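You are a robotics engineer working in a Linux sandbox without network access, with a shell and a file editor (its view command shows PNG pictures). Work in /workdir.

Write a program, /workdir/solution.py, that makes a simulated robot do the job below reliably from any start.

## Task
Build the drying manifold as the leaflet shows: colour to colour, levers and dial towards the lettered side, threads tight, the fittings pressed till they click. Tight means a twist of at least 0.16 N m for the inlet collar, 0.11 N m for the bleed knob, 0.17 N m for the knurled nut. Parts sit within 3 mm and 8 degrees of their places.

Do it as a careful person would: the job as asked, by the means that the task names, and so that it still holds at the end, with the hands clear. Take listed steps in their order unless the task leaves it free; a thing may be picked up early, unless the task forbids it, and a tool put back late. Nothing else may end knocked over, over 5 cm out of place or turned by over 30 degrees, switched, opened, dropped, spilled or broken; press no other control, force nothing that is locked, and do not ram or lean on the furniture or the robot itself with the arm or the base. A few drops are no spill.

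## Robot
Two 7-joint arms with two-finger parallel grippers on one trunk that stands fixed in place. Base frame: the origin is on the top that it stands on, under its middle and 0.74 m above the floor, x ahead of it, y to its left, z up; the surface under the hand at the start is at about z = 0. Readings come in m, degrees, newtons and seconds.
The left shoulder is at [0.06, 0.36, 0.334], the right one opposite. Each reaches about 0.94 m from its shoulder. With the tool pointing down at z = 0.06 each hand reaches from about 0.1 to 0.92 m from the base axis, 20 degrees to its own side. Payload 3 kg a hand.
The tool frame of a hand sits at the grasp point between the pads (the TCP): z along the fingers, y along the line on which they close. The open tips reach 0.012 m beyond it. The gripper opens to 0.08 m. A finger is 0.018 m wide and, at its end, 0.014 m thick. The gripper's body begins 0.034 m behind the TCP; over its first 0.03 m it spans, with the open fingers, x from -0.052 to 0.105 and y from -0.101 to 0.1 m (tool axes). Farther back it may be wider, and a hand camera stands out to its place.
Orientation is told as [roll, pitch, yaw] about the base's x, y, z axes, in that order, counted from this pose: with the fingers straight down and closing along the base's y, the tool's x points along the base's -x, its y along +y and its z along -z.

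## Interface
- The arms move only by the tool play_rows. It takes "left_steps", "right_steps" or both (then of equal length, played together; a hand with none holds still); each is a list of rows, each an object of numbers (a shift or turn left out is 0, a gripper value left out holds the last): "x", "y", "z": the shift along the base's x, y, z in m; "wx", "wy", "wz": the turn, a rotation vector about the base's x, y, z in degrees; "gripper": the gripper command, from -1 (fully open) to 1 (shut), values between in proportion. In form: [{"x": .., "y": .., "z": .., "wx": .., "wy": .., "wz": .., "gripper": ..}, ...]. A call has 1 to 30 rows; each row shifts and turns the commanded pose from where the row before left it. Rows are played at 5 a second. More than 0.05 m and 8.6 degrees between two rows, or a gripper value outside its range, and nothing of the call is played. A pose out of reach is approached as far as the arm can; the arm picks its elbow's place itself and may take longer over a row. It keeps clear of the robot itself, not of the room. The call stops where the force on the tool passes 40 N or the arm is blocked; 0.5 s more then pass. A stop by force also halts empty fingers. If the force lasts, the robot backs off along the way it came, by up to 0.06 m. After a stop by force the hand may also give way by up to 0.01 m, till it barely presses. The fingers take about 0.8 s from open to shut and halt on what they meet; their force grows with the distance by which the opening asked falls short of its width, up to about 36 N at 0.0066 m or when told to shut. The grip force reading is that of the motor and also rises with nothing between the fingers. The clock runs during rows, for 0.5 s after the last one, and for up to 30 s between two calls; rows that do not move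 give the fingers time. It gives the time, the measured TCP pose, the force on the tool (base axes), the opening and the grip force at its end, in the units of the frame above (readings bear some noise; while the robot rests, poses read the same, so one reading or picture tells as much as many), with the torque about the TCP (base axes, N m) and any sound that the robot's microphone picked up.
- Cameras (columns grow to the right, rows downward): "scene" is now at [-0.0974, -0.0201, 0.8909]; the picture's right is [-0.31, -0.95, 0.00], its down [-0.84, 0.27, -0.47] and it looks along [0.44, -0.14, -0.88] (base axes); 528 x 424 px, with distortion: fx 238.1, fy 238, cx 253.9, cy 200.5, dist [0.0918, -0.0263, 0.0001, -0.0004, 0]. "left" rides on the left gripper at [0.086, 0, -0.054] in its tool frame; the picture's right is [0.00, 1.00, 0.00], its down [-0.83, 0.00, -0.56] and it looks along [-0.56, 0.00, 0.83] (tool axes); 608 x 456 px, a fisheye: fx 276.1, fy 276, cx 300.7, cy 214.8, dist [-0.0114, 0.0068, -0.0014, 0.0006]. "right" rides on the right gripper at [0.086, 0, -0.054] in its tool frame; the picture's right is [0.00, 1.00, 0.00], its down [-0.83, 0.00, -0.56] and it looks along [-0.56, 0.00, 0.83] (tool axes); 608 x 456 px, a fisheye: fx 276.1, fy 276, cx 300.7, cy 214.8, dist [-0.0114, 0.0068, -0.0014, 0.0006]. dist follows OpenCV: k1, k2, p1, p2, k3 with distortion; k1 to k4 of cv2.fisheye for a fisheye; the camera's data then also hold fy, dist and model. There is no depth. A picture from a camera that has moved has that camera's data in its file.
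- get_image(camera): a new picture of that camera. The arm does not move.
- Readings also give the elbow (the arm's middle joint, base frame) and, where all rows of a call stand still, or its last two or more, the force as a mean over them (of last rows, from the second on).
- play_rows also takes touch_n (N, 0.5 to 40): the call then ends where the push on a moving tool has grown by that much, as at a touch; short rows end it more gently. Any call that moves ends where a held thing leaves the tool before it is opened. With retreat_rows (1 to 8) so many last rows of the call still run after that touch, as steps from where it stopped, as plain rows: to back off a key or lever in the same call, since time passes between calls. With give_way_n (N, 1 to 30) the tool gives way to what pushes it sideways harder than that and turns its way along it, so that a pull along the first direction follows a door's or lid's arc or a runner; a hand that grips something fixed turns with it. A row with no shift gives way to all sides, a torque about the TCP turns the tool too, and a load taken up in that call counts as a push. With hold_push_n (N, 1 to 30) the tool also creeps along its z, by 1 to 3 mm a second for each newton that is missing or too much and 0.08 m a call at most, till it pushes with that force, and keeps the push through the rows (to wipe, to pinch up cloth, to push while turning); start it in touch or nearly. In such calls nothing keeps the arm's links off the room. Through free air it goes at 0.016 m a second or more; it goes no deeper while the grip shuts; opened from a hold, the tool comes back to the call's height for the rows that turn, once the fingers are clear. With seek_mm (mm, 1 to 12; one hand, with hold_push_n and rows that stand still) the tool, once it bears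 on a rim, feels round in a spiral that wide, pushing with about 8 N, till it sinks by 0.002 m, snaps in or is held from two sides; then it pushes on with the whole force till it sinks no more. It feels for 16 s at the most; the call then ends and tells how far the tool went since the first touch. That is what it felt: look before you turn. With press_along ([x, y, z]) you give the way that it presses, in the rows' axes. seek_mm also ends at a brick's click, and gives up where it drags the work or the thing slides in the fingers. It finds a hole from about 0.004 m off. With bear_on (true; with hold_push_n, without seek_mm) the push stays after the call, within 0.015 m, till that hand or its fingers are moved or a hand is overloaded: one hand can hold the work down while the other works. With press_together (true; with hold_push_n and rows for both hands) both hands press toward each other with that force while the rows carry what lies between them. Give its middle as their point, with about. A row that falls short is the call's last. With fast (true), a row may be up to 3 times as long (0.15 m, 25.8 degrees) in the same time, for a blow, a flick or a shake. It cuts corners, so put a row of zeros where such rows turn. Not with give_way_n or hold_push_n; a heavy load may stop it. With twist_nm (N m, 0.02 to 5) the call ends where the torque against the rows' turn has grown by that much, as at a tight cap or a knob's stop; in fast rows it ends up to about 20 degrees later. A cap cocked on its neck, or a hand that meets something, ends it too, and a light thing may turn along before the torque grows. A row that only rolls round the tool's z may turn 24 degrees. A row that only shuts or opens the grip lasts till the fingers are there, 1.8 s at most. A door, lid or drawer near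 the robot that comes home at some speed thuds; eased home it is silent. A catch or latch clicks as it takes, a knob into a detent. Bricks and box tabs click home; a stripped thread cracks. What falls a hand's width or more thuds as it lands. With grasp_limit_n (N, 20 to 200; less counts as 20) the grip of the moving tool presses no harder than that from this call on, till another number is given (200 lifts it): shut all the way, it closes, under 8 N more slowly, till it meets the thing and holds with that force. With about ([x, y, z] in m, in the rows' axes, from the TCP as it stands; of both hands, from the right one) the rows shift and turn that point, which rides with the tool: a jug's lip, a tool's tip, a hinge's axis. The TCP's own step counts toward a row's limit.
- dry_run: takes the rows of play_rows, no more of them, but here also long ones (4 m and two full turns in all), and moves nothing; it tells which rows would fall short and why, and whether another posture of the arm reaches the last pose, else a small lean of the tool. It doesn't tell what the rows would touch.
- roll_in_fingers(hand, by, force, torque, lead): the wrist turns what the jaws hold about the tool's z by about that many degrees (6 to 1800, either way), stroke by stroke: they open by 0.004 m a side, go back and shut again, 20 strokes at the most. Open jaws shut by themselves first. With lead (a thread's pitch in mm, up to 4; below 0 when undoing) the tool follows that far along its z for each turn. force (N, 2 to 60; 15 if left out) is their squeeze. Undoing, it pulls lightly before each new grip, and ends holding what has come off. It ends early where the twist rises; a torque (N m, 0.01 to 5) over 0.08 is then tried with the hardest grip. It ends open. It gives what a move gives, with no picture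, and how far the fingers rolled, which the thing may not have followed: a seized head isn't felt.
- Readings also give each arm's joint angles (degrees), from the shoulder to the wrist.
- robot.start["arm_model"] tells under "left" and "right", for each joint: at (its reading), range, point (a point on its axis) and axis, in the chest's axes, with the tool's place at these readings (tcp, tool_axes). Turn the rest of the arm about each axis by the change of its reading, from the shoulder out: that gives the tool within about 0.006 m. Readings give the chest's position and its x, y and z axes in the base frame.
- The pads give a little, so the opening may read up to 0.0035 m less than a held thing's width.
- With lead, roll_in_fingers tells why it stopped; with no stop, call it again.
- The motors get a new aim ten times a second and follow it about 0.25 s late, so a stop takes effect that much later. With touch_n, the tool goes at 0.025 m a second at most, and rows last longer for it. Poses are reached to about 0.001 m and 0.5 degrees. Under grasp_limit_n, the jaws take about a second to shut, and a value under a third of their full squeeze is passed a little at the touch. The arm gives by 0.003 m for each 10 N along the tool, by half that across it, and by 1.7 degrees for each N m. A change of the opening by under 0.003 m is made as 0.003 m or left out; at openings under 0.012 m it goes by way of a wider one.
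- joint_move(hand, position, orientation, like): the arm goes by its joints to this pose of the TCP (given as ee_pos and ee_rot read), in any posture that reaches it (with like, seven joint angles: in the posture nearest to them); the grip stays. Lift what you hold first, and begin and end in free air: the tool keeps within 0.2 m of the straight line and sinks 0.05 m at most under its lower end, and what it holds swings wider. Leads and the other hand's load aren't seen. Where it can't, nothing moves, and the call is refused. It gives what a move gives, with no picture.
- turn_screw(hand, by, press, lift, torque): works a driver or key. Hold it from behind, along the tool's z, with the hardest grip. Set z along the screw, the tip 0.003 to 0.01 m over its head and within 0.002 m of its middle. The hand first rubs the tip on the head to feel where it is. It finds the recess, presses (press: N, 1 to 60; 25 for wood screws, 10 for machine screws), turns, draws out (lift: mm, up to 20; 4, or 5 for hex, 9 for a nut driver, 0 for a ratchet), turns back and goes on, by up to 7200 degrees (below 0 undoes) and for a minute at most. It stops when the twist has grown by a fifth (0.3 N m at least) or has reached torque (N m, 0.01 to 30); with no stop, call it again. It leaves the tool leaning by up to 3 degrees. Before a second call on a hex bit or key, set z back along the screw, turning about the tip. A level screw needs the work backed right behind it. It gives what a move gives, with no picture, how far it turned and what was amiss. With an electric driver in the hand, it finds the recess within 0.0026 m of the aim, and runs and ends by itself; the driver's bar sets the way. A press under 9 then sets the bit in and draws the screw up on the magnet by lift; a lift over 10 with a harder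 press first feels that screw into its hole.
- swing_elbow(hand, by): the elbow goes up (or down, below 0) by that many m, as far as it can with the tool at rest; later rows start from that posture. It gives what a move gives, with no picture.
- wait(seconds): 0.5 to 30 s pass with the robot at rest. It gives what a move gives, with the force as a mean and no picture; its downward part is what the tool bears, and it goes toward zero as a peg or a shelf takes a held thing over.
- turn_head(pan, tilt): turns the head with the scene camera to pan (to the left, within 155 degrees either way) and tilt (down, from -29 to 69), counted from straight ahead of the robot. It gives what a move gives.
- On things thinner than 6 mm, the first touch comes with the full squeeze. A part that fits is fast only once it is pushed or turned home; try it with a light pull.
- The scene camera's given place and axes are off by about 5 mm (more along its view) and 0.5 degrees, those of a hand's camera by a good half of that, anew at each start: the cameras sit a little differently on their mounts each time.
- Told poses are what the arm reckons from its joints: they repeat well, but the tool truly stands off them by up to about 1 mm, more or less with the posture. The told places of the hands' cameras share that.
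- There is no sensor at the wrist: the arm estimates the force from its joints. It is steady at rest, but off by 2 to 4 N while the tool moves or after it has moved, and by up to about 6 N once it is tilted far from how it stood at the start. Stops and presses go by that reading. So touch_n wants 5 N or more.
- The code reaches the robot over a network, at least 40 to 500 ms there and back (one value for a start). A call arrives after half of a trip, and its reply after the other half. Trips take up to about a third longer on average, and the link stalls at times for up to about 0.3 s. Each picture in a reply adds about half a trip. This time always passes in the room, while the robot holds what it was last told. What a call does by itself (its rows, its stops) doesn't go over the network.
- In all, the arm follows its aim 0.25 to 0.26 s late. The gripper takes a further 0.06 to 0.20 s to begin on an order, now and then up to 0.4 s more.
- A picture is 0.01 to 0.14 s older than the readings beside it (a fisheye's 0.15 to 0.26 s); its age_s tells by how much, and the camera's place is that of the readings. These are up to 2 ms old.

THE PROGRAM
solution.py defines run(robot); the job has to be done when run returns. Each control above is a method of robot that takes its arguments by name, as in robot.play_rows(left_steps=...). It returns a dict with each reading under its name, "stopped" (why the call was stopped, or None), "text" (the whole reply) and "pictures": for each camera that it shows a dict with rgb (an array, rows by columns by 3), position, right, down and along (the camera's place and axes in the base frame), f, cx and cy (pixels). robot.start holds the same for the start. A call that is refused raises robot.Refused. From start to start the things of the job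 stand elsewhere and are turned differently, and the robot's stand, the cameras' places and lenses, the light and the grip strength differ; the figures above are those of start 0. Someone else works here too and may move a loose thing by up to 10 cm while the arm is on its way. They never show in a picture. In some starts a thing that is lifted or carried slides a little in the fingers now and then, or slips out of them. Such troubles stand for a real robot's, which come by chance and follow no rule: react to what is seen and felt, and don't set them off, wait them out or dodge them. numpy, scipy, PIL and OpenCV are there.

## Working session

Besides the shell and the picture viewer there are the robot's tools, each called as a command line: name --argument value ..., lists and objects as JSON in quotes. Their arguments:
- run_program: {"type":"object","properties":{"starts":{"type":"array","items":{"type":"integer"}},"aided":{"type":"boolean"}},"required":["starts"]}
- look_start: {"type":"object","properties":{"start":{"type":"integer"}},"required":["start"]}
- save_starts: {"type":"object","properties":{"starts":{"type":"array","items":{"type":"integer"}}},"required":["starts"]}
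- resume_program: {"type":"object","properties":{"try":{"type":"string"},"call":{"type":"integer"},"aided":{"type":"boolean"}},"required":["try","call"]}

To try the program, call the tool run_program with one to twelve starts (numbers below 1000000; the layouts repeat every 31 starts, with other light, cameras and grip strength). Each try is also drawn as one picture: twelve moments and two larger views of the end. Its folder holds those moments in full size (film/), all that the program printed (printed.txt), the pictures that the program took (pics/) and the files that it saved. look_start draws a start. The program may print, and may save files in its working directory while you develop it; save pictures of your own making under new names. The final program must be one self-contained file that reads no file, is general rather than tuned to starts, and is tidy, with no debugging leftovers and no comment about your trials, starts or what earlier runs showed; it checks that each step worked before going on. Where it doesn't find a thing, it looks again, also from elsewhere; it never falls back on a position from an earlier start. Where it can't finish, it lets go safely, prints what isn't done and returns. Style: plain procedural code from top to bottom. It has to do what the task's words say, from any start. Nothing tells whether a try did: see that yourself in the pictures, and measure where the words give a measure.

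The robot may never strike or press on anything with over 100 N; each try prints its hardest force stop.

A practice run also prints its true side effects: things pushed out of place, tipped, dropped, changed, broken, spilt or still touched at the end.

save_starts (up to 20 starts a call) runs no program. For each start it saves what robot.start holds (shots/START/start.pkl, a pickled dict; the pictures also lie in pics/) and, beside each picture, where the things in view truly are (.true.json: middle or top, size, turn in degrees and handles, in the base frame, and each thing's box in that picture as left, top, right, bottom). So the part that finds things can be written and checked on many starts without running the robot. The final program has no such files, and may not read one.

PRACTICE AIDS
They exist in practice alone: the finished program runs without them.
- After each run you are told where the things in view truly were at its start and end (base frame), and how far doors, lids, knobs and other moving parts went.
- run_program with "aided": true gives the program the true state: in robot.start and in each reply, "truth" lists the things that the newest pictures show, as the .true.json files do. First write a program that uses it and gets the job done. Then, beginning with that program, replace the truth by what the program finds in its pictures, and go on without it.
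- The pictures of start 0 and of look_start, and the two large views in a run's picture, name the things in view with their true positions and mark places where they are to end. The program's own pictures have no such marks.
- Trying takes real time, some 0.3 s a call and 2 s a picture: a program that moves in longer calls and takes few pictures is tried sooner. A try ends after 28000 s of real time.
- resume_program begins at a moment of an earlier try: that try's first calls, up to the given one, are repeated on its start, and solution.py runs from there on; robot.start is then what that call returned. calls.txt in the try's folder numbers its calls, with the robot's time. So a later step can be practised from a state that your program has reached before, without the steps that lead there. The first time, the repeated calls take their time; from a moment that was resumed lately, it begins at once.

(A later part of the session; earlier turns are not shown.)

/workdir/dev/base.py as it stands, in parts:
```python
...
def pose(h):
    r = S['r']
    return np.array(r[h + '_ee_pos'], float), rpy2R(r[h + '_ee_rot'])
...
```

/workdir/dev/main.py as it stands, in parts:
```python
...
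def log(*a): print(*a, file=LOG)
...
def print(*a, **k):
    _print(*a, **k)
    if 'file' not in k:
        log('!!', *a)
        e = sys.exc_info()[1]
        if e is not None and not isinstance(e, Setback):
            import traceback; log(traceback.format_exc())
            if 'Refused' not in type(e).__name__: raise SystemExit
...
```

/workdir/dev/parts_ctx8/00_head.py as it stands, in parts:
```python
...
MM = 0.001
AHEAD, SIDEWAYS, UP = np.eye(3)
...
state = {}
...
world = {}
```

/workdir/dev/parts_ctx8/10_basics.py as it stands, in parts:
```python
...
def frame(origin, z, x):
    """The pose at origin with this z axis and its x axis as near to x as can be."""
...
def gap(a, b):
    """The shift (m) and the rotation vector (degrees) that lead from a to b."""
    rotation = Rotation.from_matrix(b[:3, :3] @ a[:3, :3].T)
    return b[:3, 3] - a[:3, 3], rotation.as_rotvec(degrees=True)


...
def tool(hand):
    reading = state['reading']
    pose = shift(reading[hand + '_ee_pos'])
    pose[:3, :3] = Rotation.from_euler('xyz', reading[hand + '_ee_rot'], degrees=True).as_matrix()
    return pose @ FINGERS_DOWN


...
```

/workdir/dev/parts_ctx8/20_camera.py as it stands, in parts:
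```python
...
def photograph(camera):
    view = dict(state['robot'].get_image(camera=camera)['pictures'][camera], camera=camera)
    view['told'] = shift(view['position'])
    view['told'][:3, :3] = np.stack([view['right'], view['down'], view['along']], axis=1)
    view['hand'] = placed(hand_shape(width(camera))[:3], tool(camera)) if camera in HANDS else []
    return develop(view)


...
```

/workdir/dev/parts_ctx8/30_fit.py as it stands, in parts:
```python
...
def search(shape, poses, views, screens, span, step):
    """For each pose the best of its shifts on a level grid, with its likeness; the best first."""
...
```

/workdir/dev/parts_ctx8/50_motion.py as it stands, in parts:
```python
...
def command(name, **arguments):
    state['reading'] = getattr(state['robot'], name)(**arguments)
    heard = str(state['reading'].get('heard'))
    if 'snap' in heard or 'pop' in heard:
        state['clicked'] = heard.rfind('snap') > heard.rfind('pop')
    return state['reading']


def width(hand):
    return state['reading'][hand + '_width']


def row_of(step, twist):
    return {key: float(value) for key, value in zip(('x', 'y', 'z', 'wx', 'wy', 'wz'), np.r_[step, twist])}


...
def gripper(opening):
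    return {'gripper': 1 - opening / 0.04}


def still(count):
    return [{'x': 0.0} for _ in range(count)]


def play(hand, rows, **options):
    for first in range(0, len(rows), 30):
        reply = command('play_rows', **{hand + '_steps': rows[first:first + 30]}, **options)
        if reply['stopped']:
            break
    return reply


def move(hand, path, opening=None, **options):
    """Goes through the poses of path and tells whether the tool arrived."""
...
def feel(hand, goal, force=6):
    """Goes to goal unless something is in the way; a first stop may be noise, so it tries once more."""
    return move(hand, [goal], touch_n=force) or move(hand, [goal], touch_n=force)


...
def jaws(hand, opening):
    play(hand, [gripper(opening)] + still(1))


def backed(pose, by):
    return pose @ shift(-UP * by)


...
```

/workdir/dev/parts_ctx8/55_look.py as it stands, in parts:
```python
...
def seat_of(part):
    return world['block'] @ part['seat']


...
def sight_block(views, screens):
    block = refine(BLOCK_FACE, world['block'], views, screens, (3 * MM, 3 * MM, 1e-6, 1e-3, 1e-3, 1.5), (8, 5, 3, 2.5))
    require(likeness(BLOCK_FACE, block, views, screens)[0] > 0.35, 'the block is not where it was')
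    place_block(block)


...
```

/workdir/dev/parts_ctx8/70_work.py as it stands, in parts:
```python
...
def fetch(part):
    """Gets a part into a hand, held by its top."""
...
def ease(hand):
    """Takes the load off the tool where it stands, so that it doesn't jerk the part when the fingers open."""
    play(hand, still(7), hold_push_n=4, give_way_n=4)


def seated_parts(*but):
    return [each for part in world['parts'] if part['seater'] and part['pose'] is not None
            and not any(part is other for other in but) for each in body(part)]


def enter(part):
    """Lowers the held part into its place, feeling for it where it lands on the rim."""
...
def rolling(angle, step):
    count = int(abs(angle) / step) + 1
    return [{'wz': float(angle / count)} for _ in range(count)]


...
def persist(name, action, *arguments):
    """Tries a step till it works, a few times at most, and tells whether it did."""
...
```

```bash
cd /workdir; ls runs/024_start74 | grep -v pkl; sed -n '315,345p' runs/024_start74/calls.txt | cut -c1-250
```

```text
calls.txt
film
film.png
log.txt
pics
printed.txt
solution.py
315 640.3 s play_rows
316 641.5 s play_rows
317 644.1 s play_rows
318 645.7 s play_rows
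319 648.3 s play_rows
320 649.6 s play_rows
321 652.0 s play_rows
322 653.3 s play_rows
323 655.9 s play_rows
324 657.1 s play_rows
325 659.5 s play_rows
326 661.1 s play_rows
327 663.5 s play_rows
328 664.4 s play_rows
329 666.6 s play_rows
330 668.3 s play_rows
331 670.5 s play_rows
332 673.5 s play_rows
333 674.9 s play_rows
334 676.9 s play_rows
335 679.1 s play_rows
336 680.8 s play_rows
337 683.0 s play_rows
338 686.0 s play_rows
339 687.4 s play_rows
340 689.0 s play_rows
341 691.0 s play_rows
342 692.7 s play_rows
343 694.9 s play_rows
344 697.9 s play_rows
345 699.3 s play_rows
```

```bash
cd /workdir; cat dev/build.sh dev/hooks.py dev/exp1.py; cat dev/config.py; for s in 4 73 76 77 78 79 81 82 84; do echo -n "$s: "; grep -E "^  twist|^  screwed|== mount [1345] " runs/024_start$s/log.txt | awk '/twist/{printf "%s ",$2} /screwed/{printf "[%s] ",$2} /mount/{printf "| %s ",$4}'; echo; done
```

```text
#!/bin/bash
# usage: build.sh [dev main]   (no argument: the final program)
cd /workdir
if [ -z "$1" ]; then cat dev/parts/*.py > solution.py; else cat dev/parts/*.py dev/$1 > solution.py; fi
python -c "import ast;ast.parse(open('/workdir/solution.py').read())" && wc -l solution.py
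def resumed(ck):
    for part in world['parts'][ck['i']:]:
        persist(part['kind'], mount, part)
exec(open('/workdir/dev/main.py').read().split("_run = run")[0])
def which(start):
    for k in range(31):
        s = pickle.load(open(f'/workdir/shots/{k}/start.pkl', 'rb'))
        if np.allclose(s['left_ee_pos'], start['left_ee_pos'], atol=3e-4) and np.allclose(s['right_ee_pos'], start['right_ee_pos'], atol=3e-4): return k
def from_cache(k):
    c = pickle.load(open(f'/workdir/dev/cache/{k}.pkl', 'rb')); cameras.update(c['cameras'])
    w = pickle.load(open(f'/workdir/dev/cache/w{k}.pkl', 'rb')); world.update(w); world['parts'] = kit(); world['misses'] = []
    for p, o in zip(world['parts'], w['parts']): p['pose'] = o['pose']; p['score'] = o.get('score', 0.6)
def run(robot):
    robot = Proxy(robot); k = which(robot.start); log('layout', k)
    state.update(robot=robot, reading=robot.start, clicked=False); read_arms(robot.start); world['parts'] = kit()
    try:
        for hand in HANDS:
            move(hand, [raised(tool(hand), max(0, 0.33 - tool(hand)[2, 3]))]); park(hand)
        from_cache(k)
        exec(open('/workdir/dev/exp_body.py').read(), globals(), dict(k=k, P=world['parts'], robot=robot))
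    finally:
        log(f"cpu {time.process_time():.0f}")
        log(f"== end call {D['n']} t {state['reading']['t']:.0f} real {time.time() - T0:.0f}")
RESUME=None
CAP=3900
4: | collar 0.27 0.32 [True] | nut | nut 0.08 0.14 0.21 [True] | nut 0.28 0.01 [True] | knob | knob 0.19 0.16 [True] 
73: | collar 0.26 0.28 [True] | nut 0.21 0.21 [True] | nut 0.05 -0.10 0.04 0.10 0.03 -0.05 0.37 [True] | knob | knob 0.07 0.15 0.33 [True] 
76: | collar 0.24 0.21 [True] | nut 0.25 -0.01 -0.08 0.05 0.10 0.25 [True] | nut 0.10 0.22 [True] | knob 0.30 0.33 [True] 
77: | collar 0.24 0.28 [True] | nut 0.16 0.28 [True] | nut -0.13 -0.07 -0.09 -0.17 0.15 -0.12 -0.02 -0.05 -0.01 0.03 -0.04 0.01 -0.11 -0.01 0.08 0.04 -0.13 0.06 -0.08 0.12 [False] | nut -0.03 -0.19 -0.17 -0.17 -0.10 -0.13 -0.15 -0.01 0.02 0.00 -0.07 -0.04 -0.11 0.00 -0.09 -0.15 0.00 -0.08 -0.11 -0.09 -0.01 -0.03 0.02 -0.16 -0.10 0.01 0.05 -0.02 0.11 -0.08 -0.08 -0.05 0.05 0.06 0.01 | nut 0.09 0.14 -0.11 0.07 0.24 [True] | knob 0.10 0.17 [True] 
78: | collar 0.24 0.25 [True] | nut 0.13 0.06 -0.04 -0.07 0.18 0.17 [True] | nut 0.11 0.29 [True] | knob 0.44 0.18 [True] 
79: | collar 0.25 0.27 [True] | nut -0.03 0.03 0.23 [True] | nut | nut 0.07 0.04 0.02 0.08 0.04 0.04 0.14 0.07 0.05 0.02 0.11 0.04 0.05 0.06 -0.02 -0.09 -0.03 0.16 -0.11 0.13 0.17 [True] | knob 0.20 0.14 [True] 
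81: | collar 0.33 0.28 [True] | nut -0.03 -0.03 -0.10 -0.10 -0.09 0.03 0.09 0.06 0.04 0.01 -0.05 0.05 0.10 0.03 0.05 0.07 0.00 0.03 [False] | nut 0.02 -0.17 0.08 -0.14 0.00 -0.11 0.09 0.01 0.16 -0.01 0.10 0.08 0.10 0.14 0.02 0.09 -0.04 -0.13 0.10 0.07 -0.07 0.05 0.02 -0.07 0.02 -0.03 0.02 -0.15 -0.01 -0.13 -0.20 -0.05 -0.15 -0.11 -0.07 0.02 -0.11 
82: | collar 0.58 0.22 [True] | nut 0.11 0.18 [True] | nut 0.22 0.27 [True] | knob 0.16 0.25 [True] 
84: | collar 0.25 0.21 [True] | nut -0.06 -0.07 0.11 -0.07 -0.10 -0.14 -0.03 -0.03 0.15 -0.06 -0.03 -0.08 0.08 -0.09 0.20 -0.14 -0.02 0.01 -0.03 -0.08 0.14 0.03 0.01 -0.09 0.08 -0.01 -0.02 0.04 -0.01 -0.03 [False] | nut 0.13 -0.03 -0.02 0.07 0.03 0.10 -0.04 -0.04 0.03 -0.02 -0.03 -0.11 -0.01 -0.14 0.01 -0.07 -0.11 -0.09 -0.06 0.00 -0.04 0.03 -0.08 0.00 0.06 -0.04 -0.07 -0.10 -0.10 -0.12 0.03 0.01 | nut 0.04 0.19 0.10 [True] | nut 0.15 0.14 [True] | knob 0.18 0.15 [True] 
```

```bash
cd /workdir; grep -h "roll_in_fingers" runs/021_start2/log.txt runs/021_start3/log.txt | cut -c1-330 | sed -n '1,6p;30,42p'; grep -n "def screw" -A32 dev/parts_ctx7/70_work.py
```

```text
227:def screw(part):
228-    """Turns a threaded part in strokes that clear its neighbours and tells whether it got tight.
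229-
230-    Where the twist rises, it has to do so twice more in slow strokes."""
231-    hand, wide = part['hand'], part['width'] + 8 * MM
232-    turns, half, level, twist = THREADS[part['kind']]
233-    axis = np.r_[(tool(hand) @ part['hold'])[:2, 3], seat_of(part)[2, 3] + (level + 12) * MM]
234-    middle = frame(axis, -UP, tool(hand)[:3, 0])
235-    jaws(hand, wide)
236-    require(feel(hand, middle, 8), 'the fingers met something')
237-    part['hold'] = inverse(tool(hand)) @ frame(axis - UP * (level + 12) * MM, UP, (tool(hand) @ part['hold'])[:3, 0])
238-    rises, last = 0, part['rolled'] + 1.4 * turns
239-    while rises < 3 and part['rolled'] < last:
240-        start, step = (12, 2) if rises or part['rolled'] > 1.2 * turns else (half, 23)
241-        back = (rows_along(tool(hand), [spun(middle, turn(UP, start))]) if rises
242-                else rolling(start - gap(middle, tool(hand))[1][2], 23))
243-        play(hand, [{'gripper': 1 - wide / 0.04}] + back + [{'gripper': 1.0}])
244-        require(gripping(hand, part['width']) and apart(tool(hand), middle)[0] < 4 * MM, 'the fingers did not close on it')
245-        rises = rises + 1 if 'torque' in str(play(hand, rolling(-2 * start, step), twist_nm=twist)['stopped']) else 0
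246-        part['rolled'] += max(start - gap(middle, tool(hand))[1][2], 5)
247-    return rises == 3 and part['rolled'] > 0.9 * turns
248-
249-
250-def press(part):
251-    """Presses a fitting till it clicks."""
252-    for force in (26, 30, 30):
253-        if not state['clicked']:
254-            play(part['hand'], still(10), hold_push_n=force, give_way_n=4)
255-    ease(part['hand'])
256-
257-
258-def inspect(part, views):
259-    """Fits the height and the turn of a part in its seat to the views and tells how well they show it there."""
```

```bash
cd /workdir; cat > /tmp/tw.py <<'E'
import re,sys,glob
for f in sorted(glob.glob('runs/024_*/log.txt')):
    print(f.split('/')[1]); cur=''; name=''
    for l in open(f):
        if l.startswith('== mount'):
            if cur: print('  ',name,cur)
            cur=''; name=l.split()[3]
        elif 'twist_nm' in l:
            m=re.search(r'row (\d+) \([^)]*\): the (\w+)',l)
            cur+= (m[1] if m[2]=='torque' else 'F') if m else '.'
        elif l.startswith('  twist') and '|' not in cur: cur=cur[:-1]+'|'+cur[-1]
        elif 'heard' in l and 'crack' in l: cur+='CRACK'
    if cur: print('  ',name,cur)
E
python /tmp/tw.py; grep -h "grasp_force" runs/024_start74/log.txt | head -2
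```

```text
024_start4
   collar .....6..63|33
   nut ................................3|322
   nut ................................33|32
   knob ..6F5343.
   knob ............52|32
024_start68
   collar ........62|32
024_start73
   collar .........2|22
   nut ................................323|.3
   nut .................................2|3223322
   knob .4433433
   knob ....3..........53|322
024_start74
   collar ........63|2.
   nut ................................32|....3.3...3.3.2.3.
   nut |.3
   nut ................................32|32.332.33..3.3.32.
   nut |3F
   nut F
024_start75
   collar ........6|62
   nut .................................|.323
024_start76
   collar ........62|22
   nut ...................3.............|323223
   nut .................................|22
   knob ..................|32
024_start77
   collar ........62|32
   nut .................................2|.2
   nut ................................3|.23.32.3.2...2232...
   nut |.3..3.3...2.3.223...33..32...3.33..
   nut |33.33
   knob ..................3|33
024_start78
   collar ........62|22
   nut .....................33..........3|2233.2
   nut ........................3...3....|32
   knob ..................3|32
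024_start79
   collar .........|33
   nut .................................|3.3
   nut .................................|.2.2..23.3..333333323
   knob .................633|33
024_start81
   collar .........|22
   nut .................................|3..3.3.23.2...3..3
   nut |3....333333.3333.33.23.333.33....23.3
024_start82
   collar ........63|22
   nut ................................322|22
   nut .................................|32
   knob ..................3|32
024_start84
   collar ........62|32
   nut ................................322|.3333233322332332...3233323222
   nut |332232.2333333333.333.333332323.3
   nut |223
   nut .................................|22
   knob .................63|32
```

```bash
cd /workdir; for s in 4 73; do python dev/lg.py 024_start$s -t | awk '/== mount 5/,/== mount 6/' | cut -c1-170 | head -42; done
```

```text
== mount 5 knob call 572 t 1174 real 1553
 confirm knob pic69 n2 0.81 at [340.1 -473.5 25.] tilt 0 err [0.1 0.5 -1.] tt 0
== free 5 knob call 578 t 1183 real 1560
 take knob right top w26 o40 cost 1.2 lean 15
 taken pic70 w24.8
 put down knob w24.8
 release rise -28.6
 confirm knob pic72 n2 0.81 at [275. 40. 21.1] tilt 0 err [0. -0. -0.9] tt 0
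 take knob right top w26 o40 cost 0.9 lean 0
 taken pic73 w25.0
 regard after pic74 0.31 at [433.4 -302.2 117.8] tilt 0 err [0.4 -0.2 -1.2] tt 0
 #616 r row 6: touch p[432.7 -303.5 71.5] f[-1.8, -1.7, -3.1] m-0.09 w25.0
 #617 r hp7 p[433.1 -303.2 71.5] f[-3.7, -1.1, 7.1] m0.05 w25.0
 entered rise 8.8
 #618 r hp4, give_way_n: 4 p[433.1 -303.2 71.5] f[-3.4, -1.1, 6.4] m0.04 w25.0
 #622 r twist_nm: 0.3 p[433.1 -304. 61.7] f[-1.6, -3.1, -0.2] m0.05 w25.0
 #624 r twist_nm: 0.3 p[433.2 -304. 61.5] f[-1.1, -1.9, 0.0] m-0.02 w25.0
 #626 r twist_nm: 0.3 row 6: the torque grew by the amount asked p[433.2 -303.9 61.3] f[-1.0, 0.8, 0.8] m0.1 w24.8
 #628 r twist_nm: 0.3 row 4: 40N p[432.2 -304. 61.5] f[-2.0, 1.2, -0.1] m0.18 w25.0
 #630 r twist_nm: 0.3 row 5: the torque grew by the amount asked p[432.2 -303.8 61.5] f[-1.3, 1.0, 0.6] m-0.01 w25.0
 #632 r twist_nm: 0.3 row 3: the torque grew by the amount asked p[431.7 -303.7 61.2] f[-4.8, 2.3, 0.8] m-0.18 w24.8
 #634 r twist_nm: 0.3 row 4: the torque grew by the amount asked p[431.7 -303.5 61.2] f[0.1, 0.5, -0.4] m0.01 w24.8
 #635 r row 4: 40N p[430.7 -303.5 61.4] f[-4.1, 0.9, 0.6] m-0.16 w25.0
 #636 r twist_nm: 0.3 row 3: the torque grew by the amount asked p[431. -303.6 61.4] f[-0.2, 0.2, 0.3] m-0.08 w25.0
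 #638 r twist_nm: 0.3 p[430.2 -305.7 61.2] f[-1.9, -7.0, 1.6] m0.01 w25.0
!! knob: the fingers did not close on it
 release rise -0.9
== mount 5 knob call 645 t 1312 real 1651
 regain knob askew 0.0 clicked False
 inspect pic76 0.66 rise 4.0 at [430.2 -302.5 53.7] tilt 0 err [0.2 2.5 -3.3] tt 0
 take knob right top w26 o35 cost 0.0 lean 0
 taken pic77 w24.8
 #660 r row 3: touch p[429.8 -303.8 66.7] f[-0.8, 1.3, -0.2] m0.04 w24.8
 #661 r hp4, give_way_n: 4 p[429.8 -303.7 66.7] f[-1.6, 1.4, 3.8] m0.03 w24.8
 #665 r twist_nm: 0.3 p[430.4 -304.2 61.2] f[-0.3, -2.3, -0.2] m-0.02 w25.0
 #667 r twist_nm: 0.3 p[431.3 -304.3 61.7] f[1.0, -3.0, 0.1] m-0.02 w25.0
 #669 r twist_nm: 0.3 p[430.8 -304.3 61.3] f[2.9, -6.0, 1.0] m-0.04 w25.0
 #671 r twist_nm: 0.3 p[431.1 -304.5 61.4] f[2.5, -2.9, -0.7] m-0.12 w25.0
 #673 r twist_nm: 0.3 p[431.3 -304.2 61.8] f[3.1, -4.1, 0.0] m0.04 w24.5
 #675 r twist_nm: 0.3 p[431.6 -304.3 61.6] f[3.5, -2.3, -0.6] m0.06 w24.8
 #677 r twist_nm: 0.3 p[431.1 -304.2 61.8] f[1.2, -3.8, 0.3] m0.04 w25.0
 #679 r twist_nm: 0.3 p[431.2 -304.2 61.8] f[3.9, -3.1, -0.2] m0.13 w24.8
== mount 5 knob call 506 t 1024 real 1469
 confirm knob pic56 n2 0.79 at [448.6 -481.1 22.] tilt 0 err [0.6 -1.1 0.] tt 0
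 take knob right top w26 o40 cost 0.0 lean 0
 taken pic57 w24.6
 regard after pic58 0.22 at [433.1 -305. 117.5] tilt 0 err [0.1 -0. -0.5] tt 0
 #528 r row 6: touch p[433.1 -305.7 72.9] f[-0.1, 0.8, -2.3] m-0.04 w24.6
 #529 r hp7 p[433.2 -305.7 72.9] f[-1.7, 0.5, 3.6] m-0.04 w24.6
 entered rise 8.5
 #530 r hp4, give_way_n: 4 p[433.3 -305.7 72.9] f[-1.8, 0.7, 3.4] m-0.05 w24.6
 #534 r twist_nm: 0.3 p[433.3 -305.9 61.6] f[-0.3, 1.7, -0.7] m0.06 w24.8
 #536 r twist_nm: 0.3 row 4: the torque grew by the amount asked p[433. -305.9 61.6] f[1.1, 1.8, 0.3] m-0.09 w25.0
 #538 r twist_nm: 0.3 row 4: the torque grew by the amount asked p[432.8 -305.9 61.4] f[-0.6, 2.8, -3.2] m0.07 w25.0
 #540 r twist_nm: 0.3 row 3: the torque grew by the amount asked p[431.7 -306.2 61.5] f[-0.6, 3.9, -1.2] m0.32 w25.0
 #542 r twist_nm: 0.3 row 3: the torque grew by the amount asked p[432.4 -306.1 61.5] f[-1.2, 0.9, 0.6] m0.0 w25.0
 #544 r twist_nm: 0.3 row 4: the torque grew by the amount asked p[431.8 -306.4 61.5] f[-0.2, 2.5, 0.9] m-0.08 w25.0
 #546 r twist_nm: 0.3 row 3: the torque grew by the amount asked p[431.7 -306. 61.4] f[-1.6, 3.5, -0.7] m0.0 w24.8
 #548 r twist_nm: 0.3 row 3: the torque grew by the amount asked p[431.6 -306.1 61.4] f[-1.8, 3.7, -2.8] m-0.04 w24.8
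 #549 r row 4: 40N p[431.7 -306.3 61.5] f[1.7, 2.8, -1.0] m-0.15 w28.6
!! knob: the fingers did not close on it
 release rise -0.6
== mount 5 knob call 555 t 1116 real 1537
 regain knob askew 0.0 clicked False
 inspect pic60 0.63 rise 4.8 at [430.6 -305.7 55.1] tilt 0 err [0.6 0.3 -2.9] tt 0
 take knob right top w26 o35 cost 0.0 lean 0
 taken pic61 w25.0
 #570 r row 3: touch p[430.9 -305.9 67.9] f[-0.7, 1.9, 0.4] m-0.03 w25.0
 #571 r hp4, give_way_n: 4 p[431. -305.9 67.9] f[-4.1, 3.3, 4.0] m-0.04 w25.0
 #575 r twist_nm: 0.3 p[430.2 -306.6 62.5] f[-1.8, 0.0, -0.2] m-0.04 w24.8
 #577 r twist_nm: 0.3 p[430.8 -306.6 63.1] f[-1.5, 4.7, 0.7] m-0.2 w25.1
 #579 r twist_nm: 0.3 p[430.7 -306.7 62.4] f[2.0, 1.7, -3.4] m0.05 w25.0
 #581 r twist_nm: 0.3 p[430.7 -306.9 63.8] f[0.2, 2.0, -1.5] m0.0 w24.7
 #583 r twist_nm: 0.3 row 3: the torque grew by the amount asked p[430.6 -306.8 63.8] f[0.5, 1.8, -0.6] m-0.09 w25.0
 #585 r twist_nm: 0.3 p[430.7 -306.6 63.5] f[0.0, 1.3, 1.5] m-0.02 w24.8
 #587 r twist_nm: 0.3 p[430.7 -306.9 62.5] f[2.1, 1.8, 0.6] m-0.07 w24.7
 #589 r twist_nm: 0.3 p[430.7 -306.8 62.] f[2.8, 2.2, -4.7] m-0.24 w24.6
 #591 r twist_nm: 0.3 p[431.2 -306.8 63.4] f[-1.5, 2.7, 0.8] m-0.2 w24.8
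 #593 r twist_nm: 0.3 p[430.5 -306.8 62.6] f[1.0, 3.8, -1.7] m0.03 w24.7
 #595 r twist_nm: 0.3 p[430.8 -306.6 62.2] f[3.9, 2.2, -0.3] m-0.11 w24.6
 #597 r twist_nm: 0.3 p[430.6 -306.9 63.7] f[2.2, 2.2, 2.0] m-0.1 w24.7
 #599 r twist_nm: 0.3 p[431.1 -306.8 61.9] f[4.2, -0.9, -1.3] m-0.09 w24.7
 #601 r twist_nm: 0.3 p[431.1 -306.8 62.5] f[3.0, -1.0, -1.1] m0.07 w24.7
 #603 r twist_nm: 0.3 p[431. -306.9 62.1] f[0.5, 0.6, -4.1] m-0.06 w24.7
```

```bash
cd /workdir; cat dev/lib.py | head -60; for s in 4 73 76 77 78 79 82 84; do echo -n "$s: "; python dev/lg.py 024_start$s -t | awk '/== mount 5/,/== mount 6/' | grep twist_nm | head -3 | grep -o "p\[[^]]*\]" | tr '\n' ' '; echo; done
```

```text
import glob, pickle, sys, os, re, time
for _f in sorted(glob.glob('/workdir/dev/parts/*.py')):
    exec(compile(open(_f).read(), _f, 'exec'))
def surveys():
    out = {}
    for f in sorted(glob.glob('/workdir/runs/*/survey.pkl')):
        if '/010_' in f: continue
        out[int(re.search(r'start(\d+)', f).group(1))] = f
    return dict(sorted(out.items()))
def load(p): return pickle.load(open(p, 'rb'))
def save(p, im): cv2.imwrite(p, np.ascontiguousarray(im[..., ::-1]) if im.ndim == 3 else im)
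def tile(ims, cols):
    h = max(i.shape[0] for i in ims); w = max(i.shape[1] for i in ims)
    out = np.zeros((h * ((len(ims) + cols - 1) // cols), w * cols, 3), np.uint8)
    for k, i in enumerate(ims):
        out[(k // cols) * h:(k // cols) * h + i.shape[0], (k % cols) * w:(k % cols) * w + i.shape[1]] = i if i.ndim == 3 else i[..., None]
    return out
def crop(view, centre, half, zoom, image=None):
    c = project(view, np.array(centre, float))
    M = np.array([[zoom, 0, (half - c[0]) * zoom], [0, zoom, (half - c[1]) * zoom]])
    return cv2.warpAffine(view['rgb'] if image is None else image, M, (int(2 * half * zoom),) * 2, flags=cv2.INTER_CUBIC), M
def label(im, text):
    cv2.putText(im, text, (2, 11), 0, 0.4, (0, 0, 0), 3); cv2.putText(im, text, (2, 11), 0, 0.4, (255, 255, 0), 1); return im
def draw(im, M, view, shape, pose, colour=(0, 255, 0), screens=()):
    _, px, n, p, _ = marks(shape, pose, view, screens, size_of(shape) / 25)
    for q in px @ M[:, :2].T + M[:, 2]: cv2.circle(im, tuple(np.int32(q * 16)), 10, colour, -1, cv2.LINE_AA, 4)
    return im
def fresh(d):
    for c in cameras.values(): c['mount'] = np.zeros(6); c['gains'] = np.ones(3, np.float32)
    world.update(cloths=[], parts=[], misses=[])
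    for v in d['views']:
        if 'hand' not in v: v['hand'] = placed(hand_shape(v['opening'])[:3], v['tool']) if v['camera'] in HANDS else []
        develop(v)
    state['reading'] = d['start']; read_arms(d['start'])
np.set_printoptions(suppress=True, linewidth=200, precision=2)
def cached(k):
    d = load(surveys()[k]); fresh(d); c = load(f'/workdir/dev/cache/{k}.pkl')
    cameras.update(c['cameras']); world.update(block=c['block'], board=c['board'])
    for v in d['views']: develop(v)
    return d
KINDS = ['filter', 'collar', 'eye', 'nut', 'nut', 'knob', 'gauge', 'stopper', 'stopper'] + [c + ' valve' for c in COLOURS] + [c + ' tail' for c in COLOURS]
NAMES = {'filter': 'pleated filter', 'collar': 'inlet collar', 'eye': 'hanging eye', 'nut': 'knurled nut', 'knob': 'bleed knob', 'gauge': 'pressure gauge', 'stopper': 'blanking stopper'}
def true_of(part, truth):
    n = NAMES.get(part['kind'], part['kind'].replace('tail', 'hose tail'))
    ts = [t for t in truth if t['name'] == n]
    if not ts: return None
    return ts[0] if part['pose'] is None else min(ts, key=lambda t: np.linalg.norm(centre(part) - t['centre']))
4: p[433.1 -304. 61.7] p[433.2 -304. 61.5] p[433.2 -303.9 61.3] 
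73: p[433.3 -305.9 61.6] p[433. -305.9 61.6] p[432.8 -305.9 61.4] 
76: p[431.4 -5.5 62.3] p[431.4 -5.5 62.3] p[432.1 -6.1 62.4] 
77: p[425.1 -303.2 62.2] p[424.6 -303.6 61.8] p[424.7 -303.6 62.2] 
78: p[432.9 -304.6 62.7] p[432.7 -304.6 64.3] p[432.5 -304.8 63.4] 
79: p[342.4 -45.3 62.6] p[342.3 -44.9 62.] p[342.4 -45.2 62.5] 
82: p[431.3 -305.2 64.3] p[431.5 -304.9 63.4] p[431.5 -305.5 64.2] 
84: p[432.6 -302. 62.9] p[432.5 -302.1 62.4] p[432.3 -301.8 63.2] 
```

```bash
cd /workdir; python dev/lg.py 024_start74 -b | grep -E "block|== |!!|40N" | cut -c1-150 | head -50;  python dev/lg.py 024_start74 -t | awk '/== mount 4 nut call 734/,/== mount 4 nut call 811/' | cut -c1-170
```

```text
 block [405.3 -180.3] 0.1 [([0.405, -0.18, 0.04], -90.0)]
== free 13 red tail call 43 t 110 real 501
== free 13 red tail call 72 t 164 real 559
== free 14 blue tail call 93 t 210 real 606
== mount 0 filter call 114 t 247 real 647
 block [404.8 -180.1] -0.3 [([0.405, -0.18, 0.04], -90.0)]
 block [404.2 -180.2] -0.4 [([0.405, -0.18, 0.04], -90.0)]
== mount 1 collar call 145 t 311 real 720
 block [404.5 -180.4] -0.4 [([0.405, -0.18, 0.04], -90.0)]
 block [405. -180.] -0.7 [([0.406, -0.18, 0.04], -90.0)]
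== mount 2 eye call 205 t 434 real 865
 block [405.5 -179.5] -0.3 [([0.406, -0.18, 0.04], -90.0)]
 block [405.5 -179.8] -0.3 [([0.406, -0.18, 0.04], -90.0)]
== mount 3 nut call 232 t 481 real 902
 block [405.7 -180.3] -0.2 [([0.406, -0.18, 0.04], -90.0)]
 block [405.2 -179.4] -0.9 [([0.406, -0.179, 0.04], -91.0)]
!! nut: it is not tight
== mount 3 nut call 443 t 889 real 1362
 block [406.5 -180.] -0.9 [([0.406, -0.179, 0.04], -91.0)]
 block [405.2 -179.2] -0.8 [([0.406, -0.179, 0.04], -91.0)]
== mount 4 nut call 477 t 952 real 1412
== free 4 nut call 485 t 963 real 1421
!! nut: out of reach
== mount 4 nut call 491 t 985 real 1434
== free 4 nut call 502 t 1000 real 1448
 block [406.7 -180.1] -1.1 [([0.406, -0.179, 0.04], -91.0)]
!! nut: the fingers did not close on it
== mount 4 nut call 734 t 1460 real 1878
 block [404.2 -181.4] -2.1 [([0.403, -0.181, 0.04], -92.0)]
!! nut: the fingers did not close on it
== mount 4 nut call 767 t 1516 real 1922
!! nut: the block is not where it was
 block [394. -165.1] -2.1 [([0.394, -0.165, 0.04], -92.0)]
== mount 4 nut call 811 t 1596 real 1991
 block [394. -165.5] -2.0 [([0.394, -0.165, 0.04], -92.0)]
!! nut: the fingers did not close on it
== mount 4 nut call 839 t 1664 real 2030
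!! nut: the block is not where it was
== mount 4 nut call 849 t 1682 real 2039
!! nut: the block is not where it was
!! Not done: nut, knob, gauge, stopper, stopper, red valve, blue valve, yellow valve, green valve, red tail, blue tail, yellow tail, green tail
== end call 859 t 1701 real 2047
== mount 4 nut call 734 t 1460 real 1878
 regain nut askew 0.0 clicked False
 inspect pic64 0.89 rise 1.1 at [430.8 -216.3 63.6] tilt 0 err [0.8 -0.3 -0.4] tt 0
 take nut right top w25 o34 cost 0.0 lean 0
 taken pic65 w24.1
 #749 r row 3: touch p[430.5 -216.2 76.7] f[-0.9, 1.0, 1.9] m0.02 w24.1
 #750 r hp4, give_way_n: 4 p[430.5 -216.2 76.7] f[-0.9, 1.3, 2.0] m-0.07 w24.1
 #754 r twist_nm: 0.3 row 3: the torque grew by the amount asked p[429.2 -218. 76.4] f[-1.8, 0.4, 2.0] m0.16 w24.1
 twist 0.22 at 3182
 #760 r twist_nm: 0.3 row 3: the held thing left the tool p[429.5 -219.8 76.8] f[-2.0, -1.9, 1.8] m0.18 w0.0
!! nut: the fingers did not close on it
 release rise 0.0
== mount 4 nut call 767 t 1516 real 1922
 regain nut askew 0.0 clicked False
!! nut: the block is not where it was
survey [green valve 0.52] t 1596 real 1991
== mount 4 nut call 811 t 1596 real 1991
```

```bash
cd /workdir; cat > dev/exp_body.py <<'E'
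def body_():
    P = world['parts']; robot = state['robot']
    persist('eye', mount, P[2])
    part = P[3]
    fetch(part); enter(part); ease(part['hand'])
    hand = part['hand']; pose = tool(hand) @ part['hold']
    foot = np.r_[pose[:2, 3], seat_of(part)[2, 3]]
    mids = {lv: frame(foot + UP * (lv + 12) * MM, -UP, tool(hand)[:3, 0]) for lv in (11, 7)}
    jaws(hand, 0.033); feel(hand, mids[11], 8); move(hand, [mids[11]])
    def stroke(kind, lv):
        middle = mids[lv]; half = 33 if kind == 'A' else 12
        play(hand, [gripper(0.033)] + still(1))
        step, tw = gap(tool(hand), middle); 
        back = half + tw[2]
        play(hand, [row_of(step, [0, 0, 0])] + rolling(back, 23) + ([gripper(0)] if kind != 'R' else still(1)))
        y0 = gap(middle, tool(hand))[1][2]
        if kind == 'A': r = play(hand, rolling(-66, 23), twist_nm=0.3)
        if kind == 'B': r = play(hand, rolling(-24, 12.5) + still(2), twist_nm=0.2)
        if kind == 'C': r = play(hand, rolling(-24, 6.1) + still(2), twist_nm=0.2)
        if kind == 'D': r = play(hand, rolling(-23.9, 24) + still(2), twist_nm=0.25)
        if kind == 'E': r = play(hand, rolling(-24, 8.1) + still(2), twist_nm=0.25)
        if kind == 'R': r = command('roll_in_fingers', hand=hand, by=24, force=60, torque=0.2, lead=1.25)
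        d = y0 - gap(middle, tool(hand))[1][2]; part['rolled'] += d
        log(f"S {kind} {lv} {part['rolled']:.0f} {d:.0f} {'T' if 'torque' in str(r['stopped']) else 'X' if r['stopped'] else '-'} {gap(middle, tool(hand))[0] * 1000} w{width(hand) * 1000:.1f} g{r[hand + '_grasp_force']}" + (' ' + r['text'][:400].replace('\n', ' ') if kind == 'R' and part['rolled'] > 1900 else ''))
    while part['rolled'] < 1000: stroke('A', 11)
    while part['rolled'] < 2250:
        for kind in 'BCDER': stroke(kind, 11)
    for n in range(6):
        for kind in 'BCDER': stroke(kind, (11, 7)[n % 2])
    jaws(hand, 0.035); move(hand, [backed(tool(hand), 0.05)]); sight_block([photograph(hand)], seated_parts())
body_()
E
sed -i 's/^CAP=.*/CAP=1800/' dev/config.py; dev/build.sh exp1.py
```

```text
1796 solution.py
```

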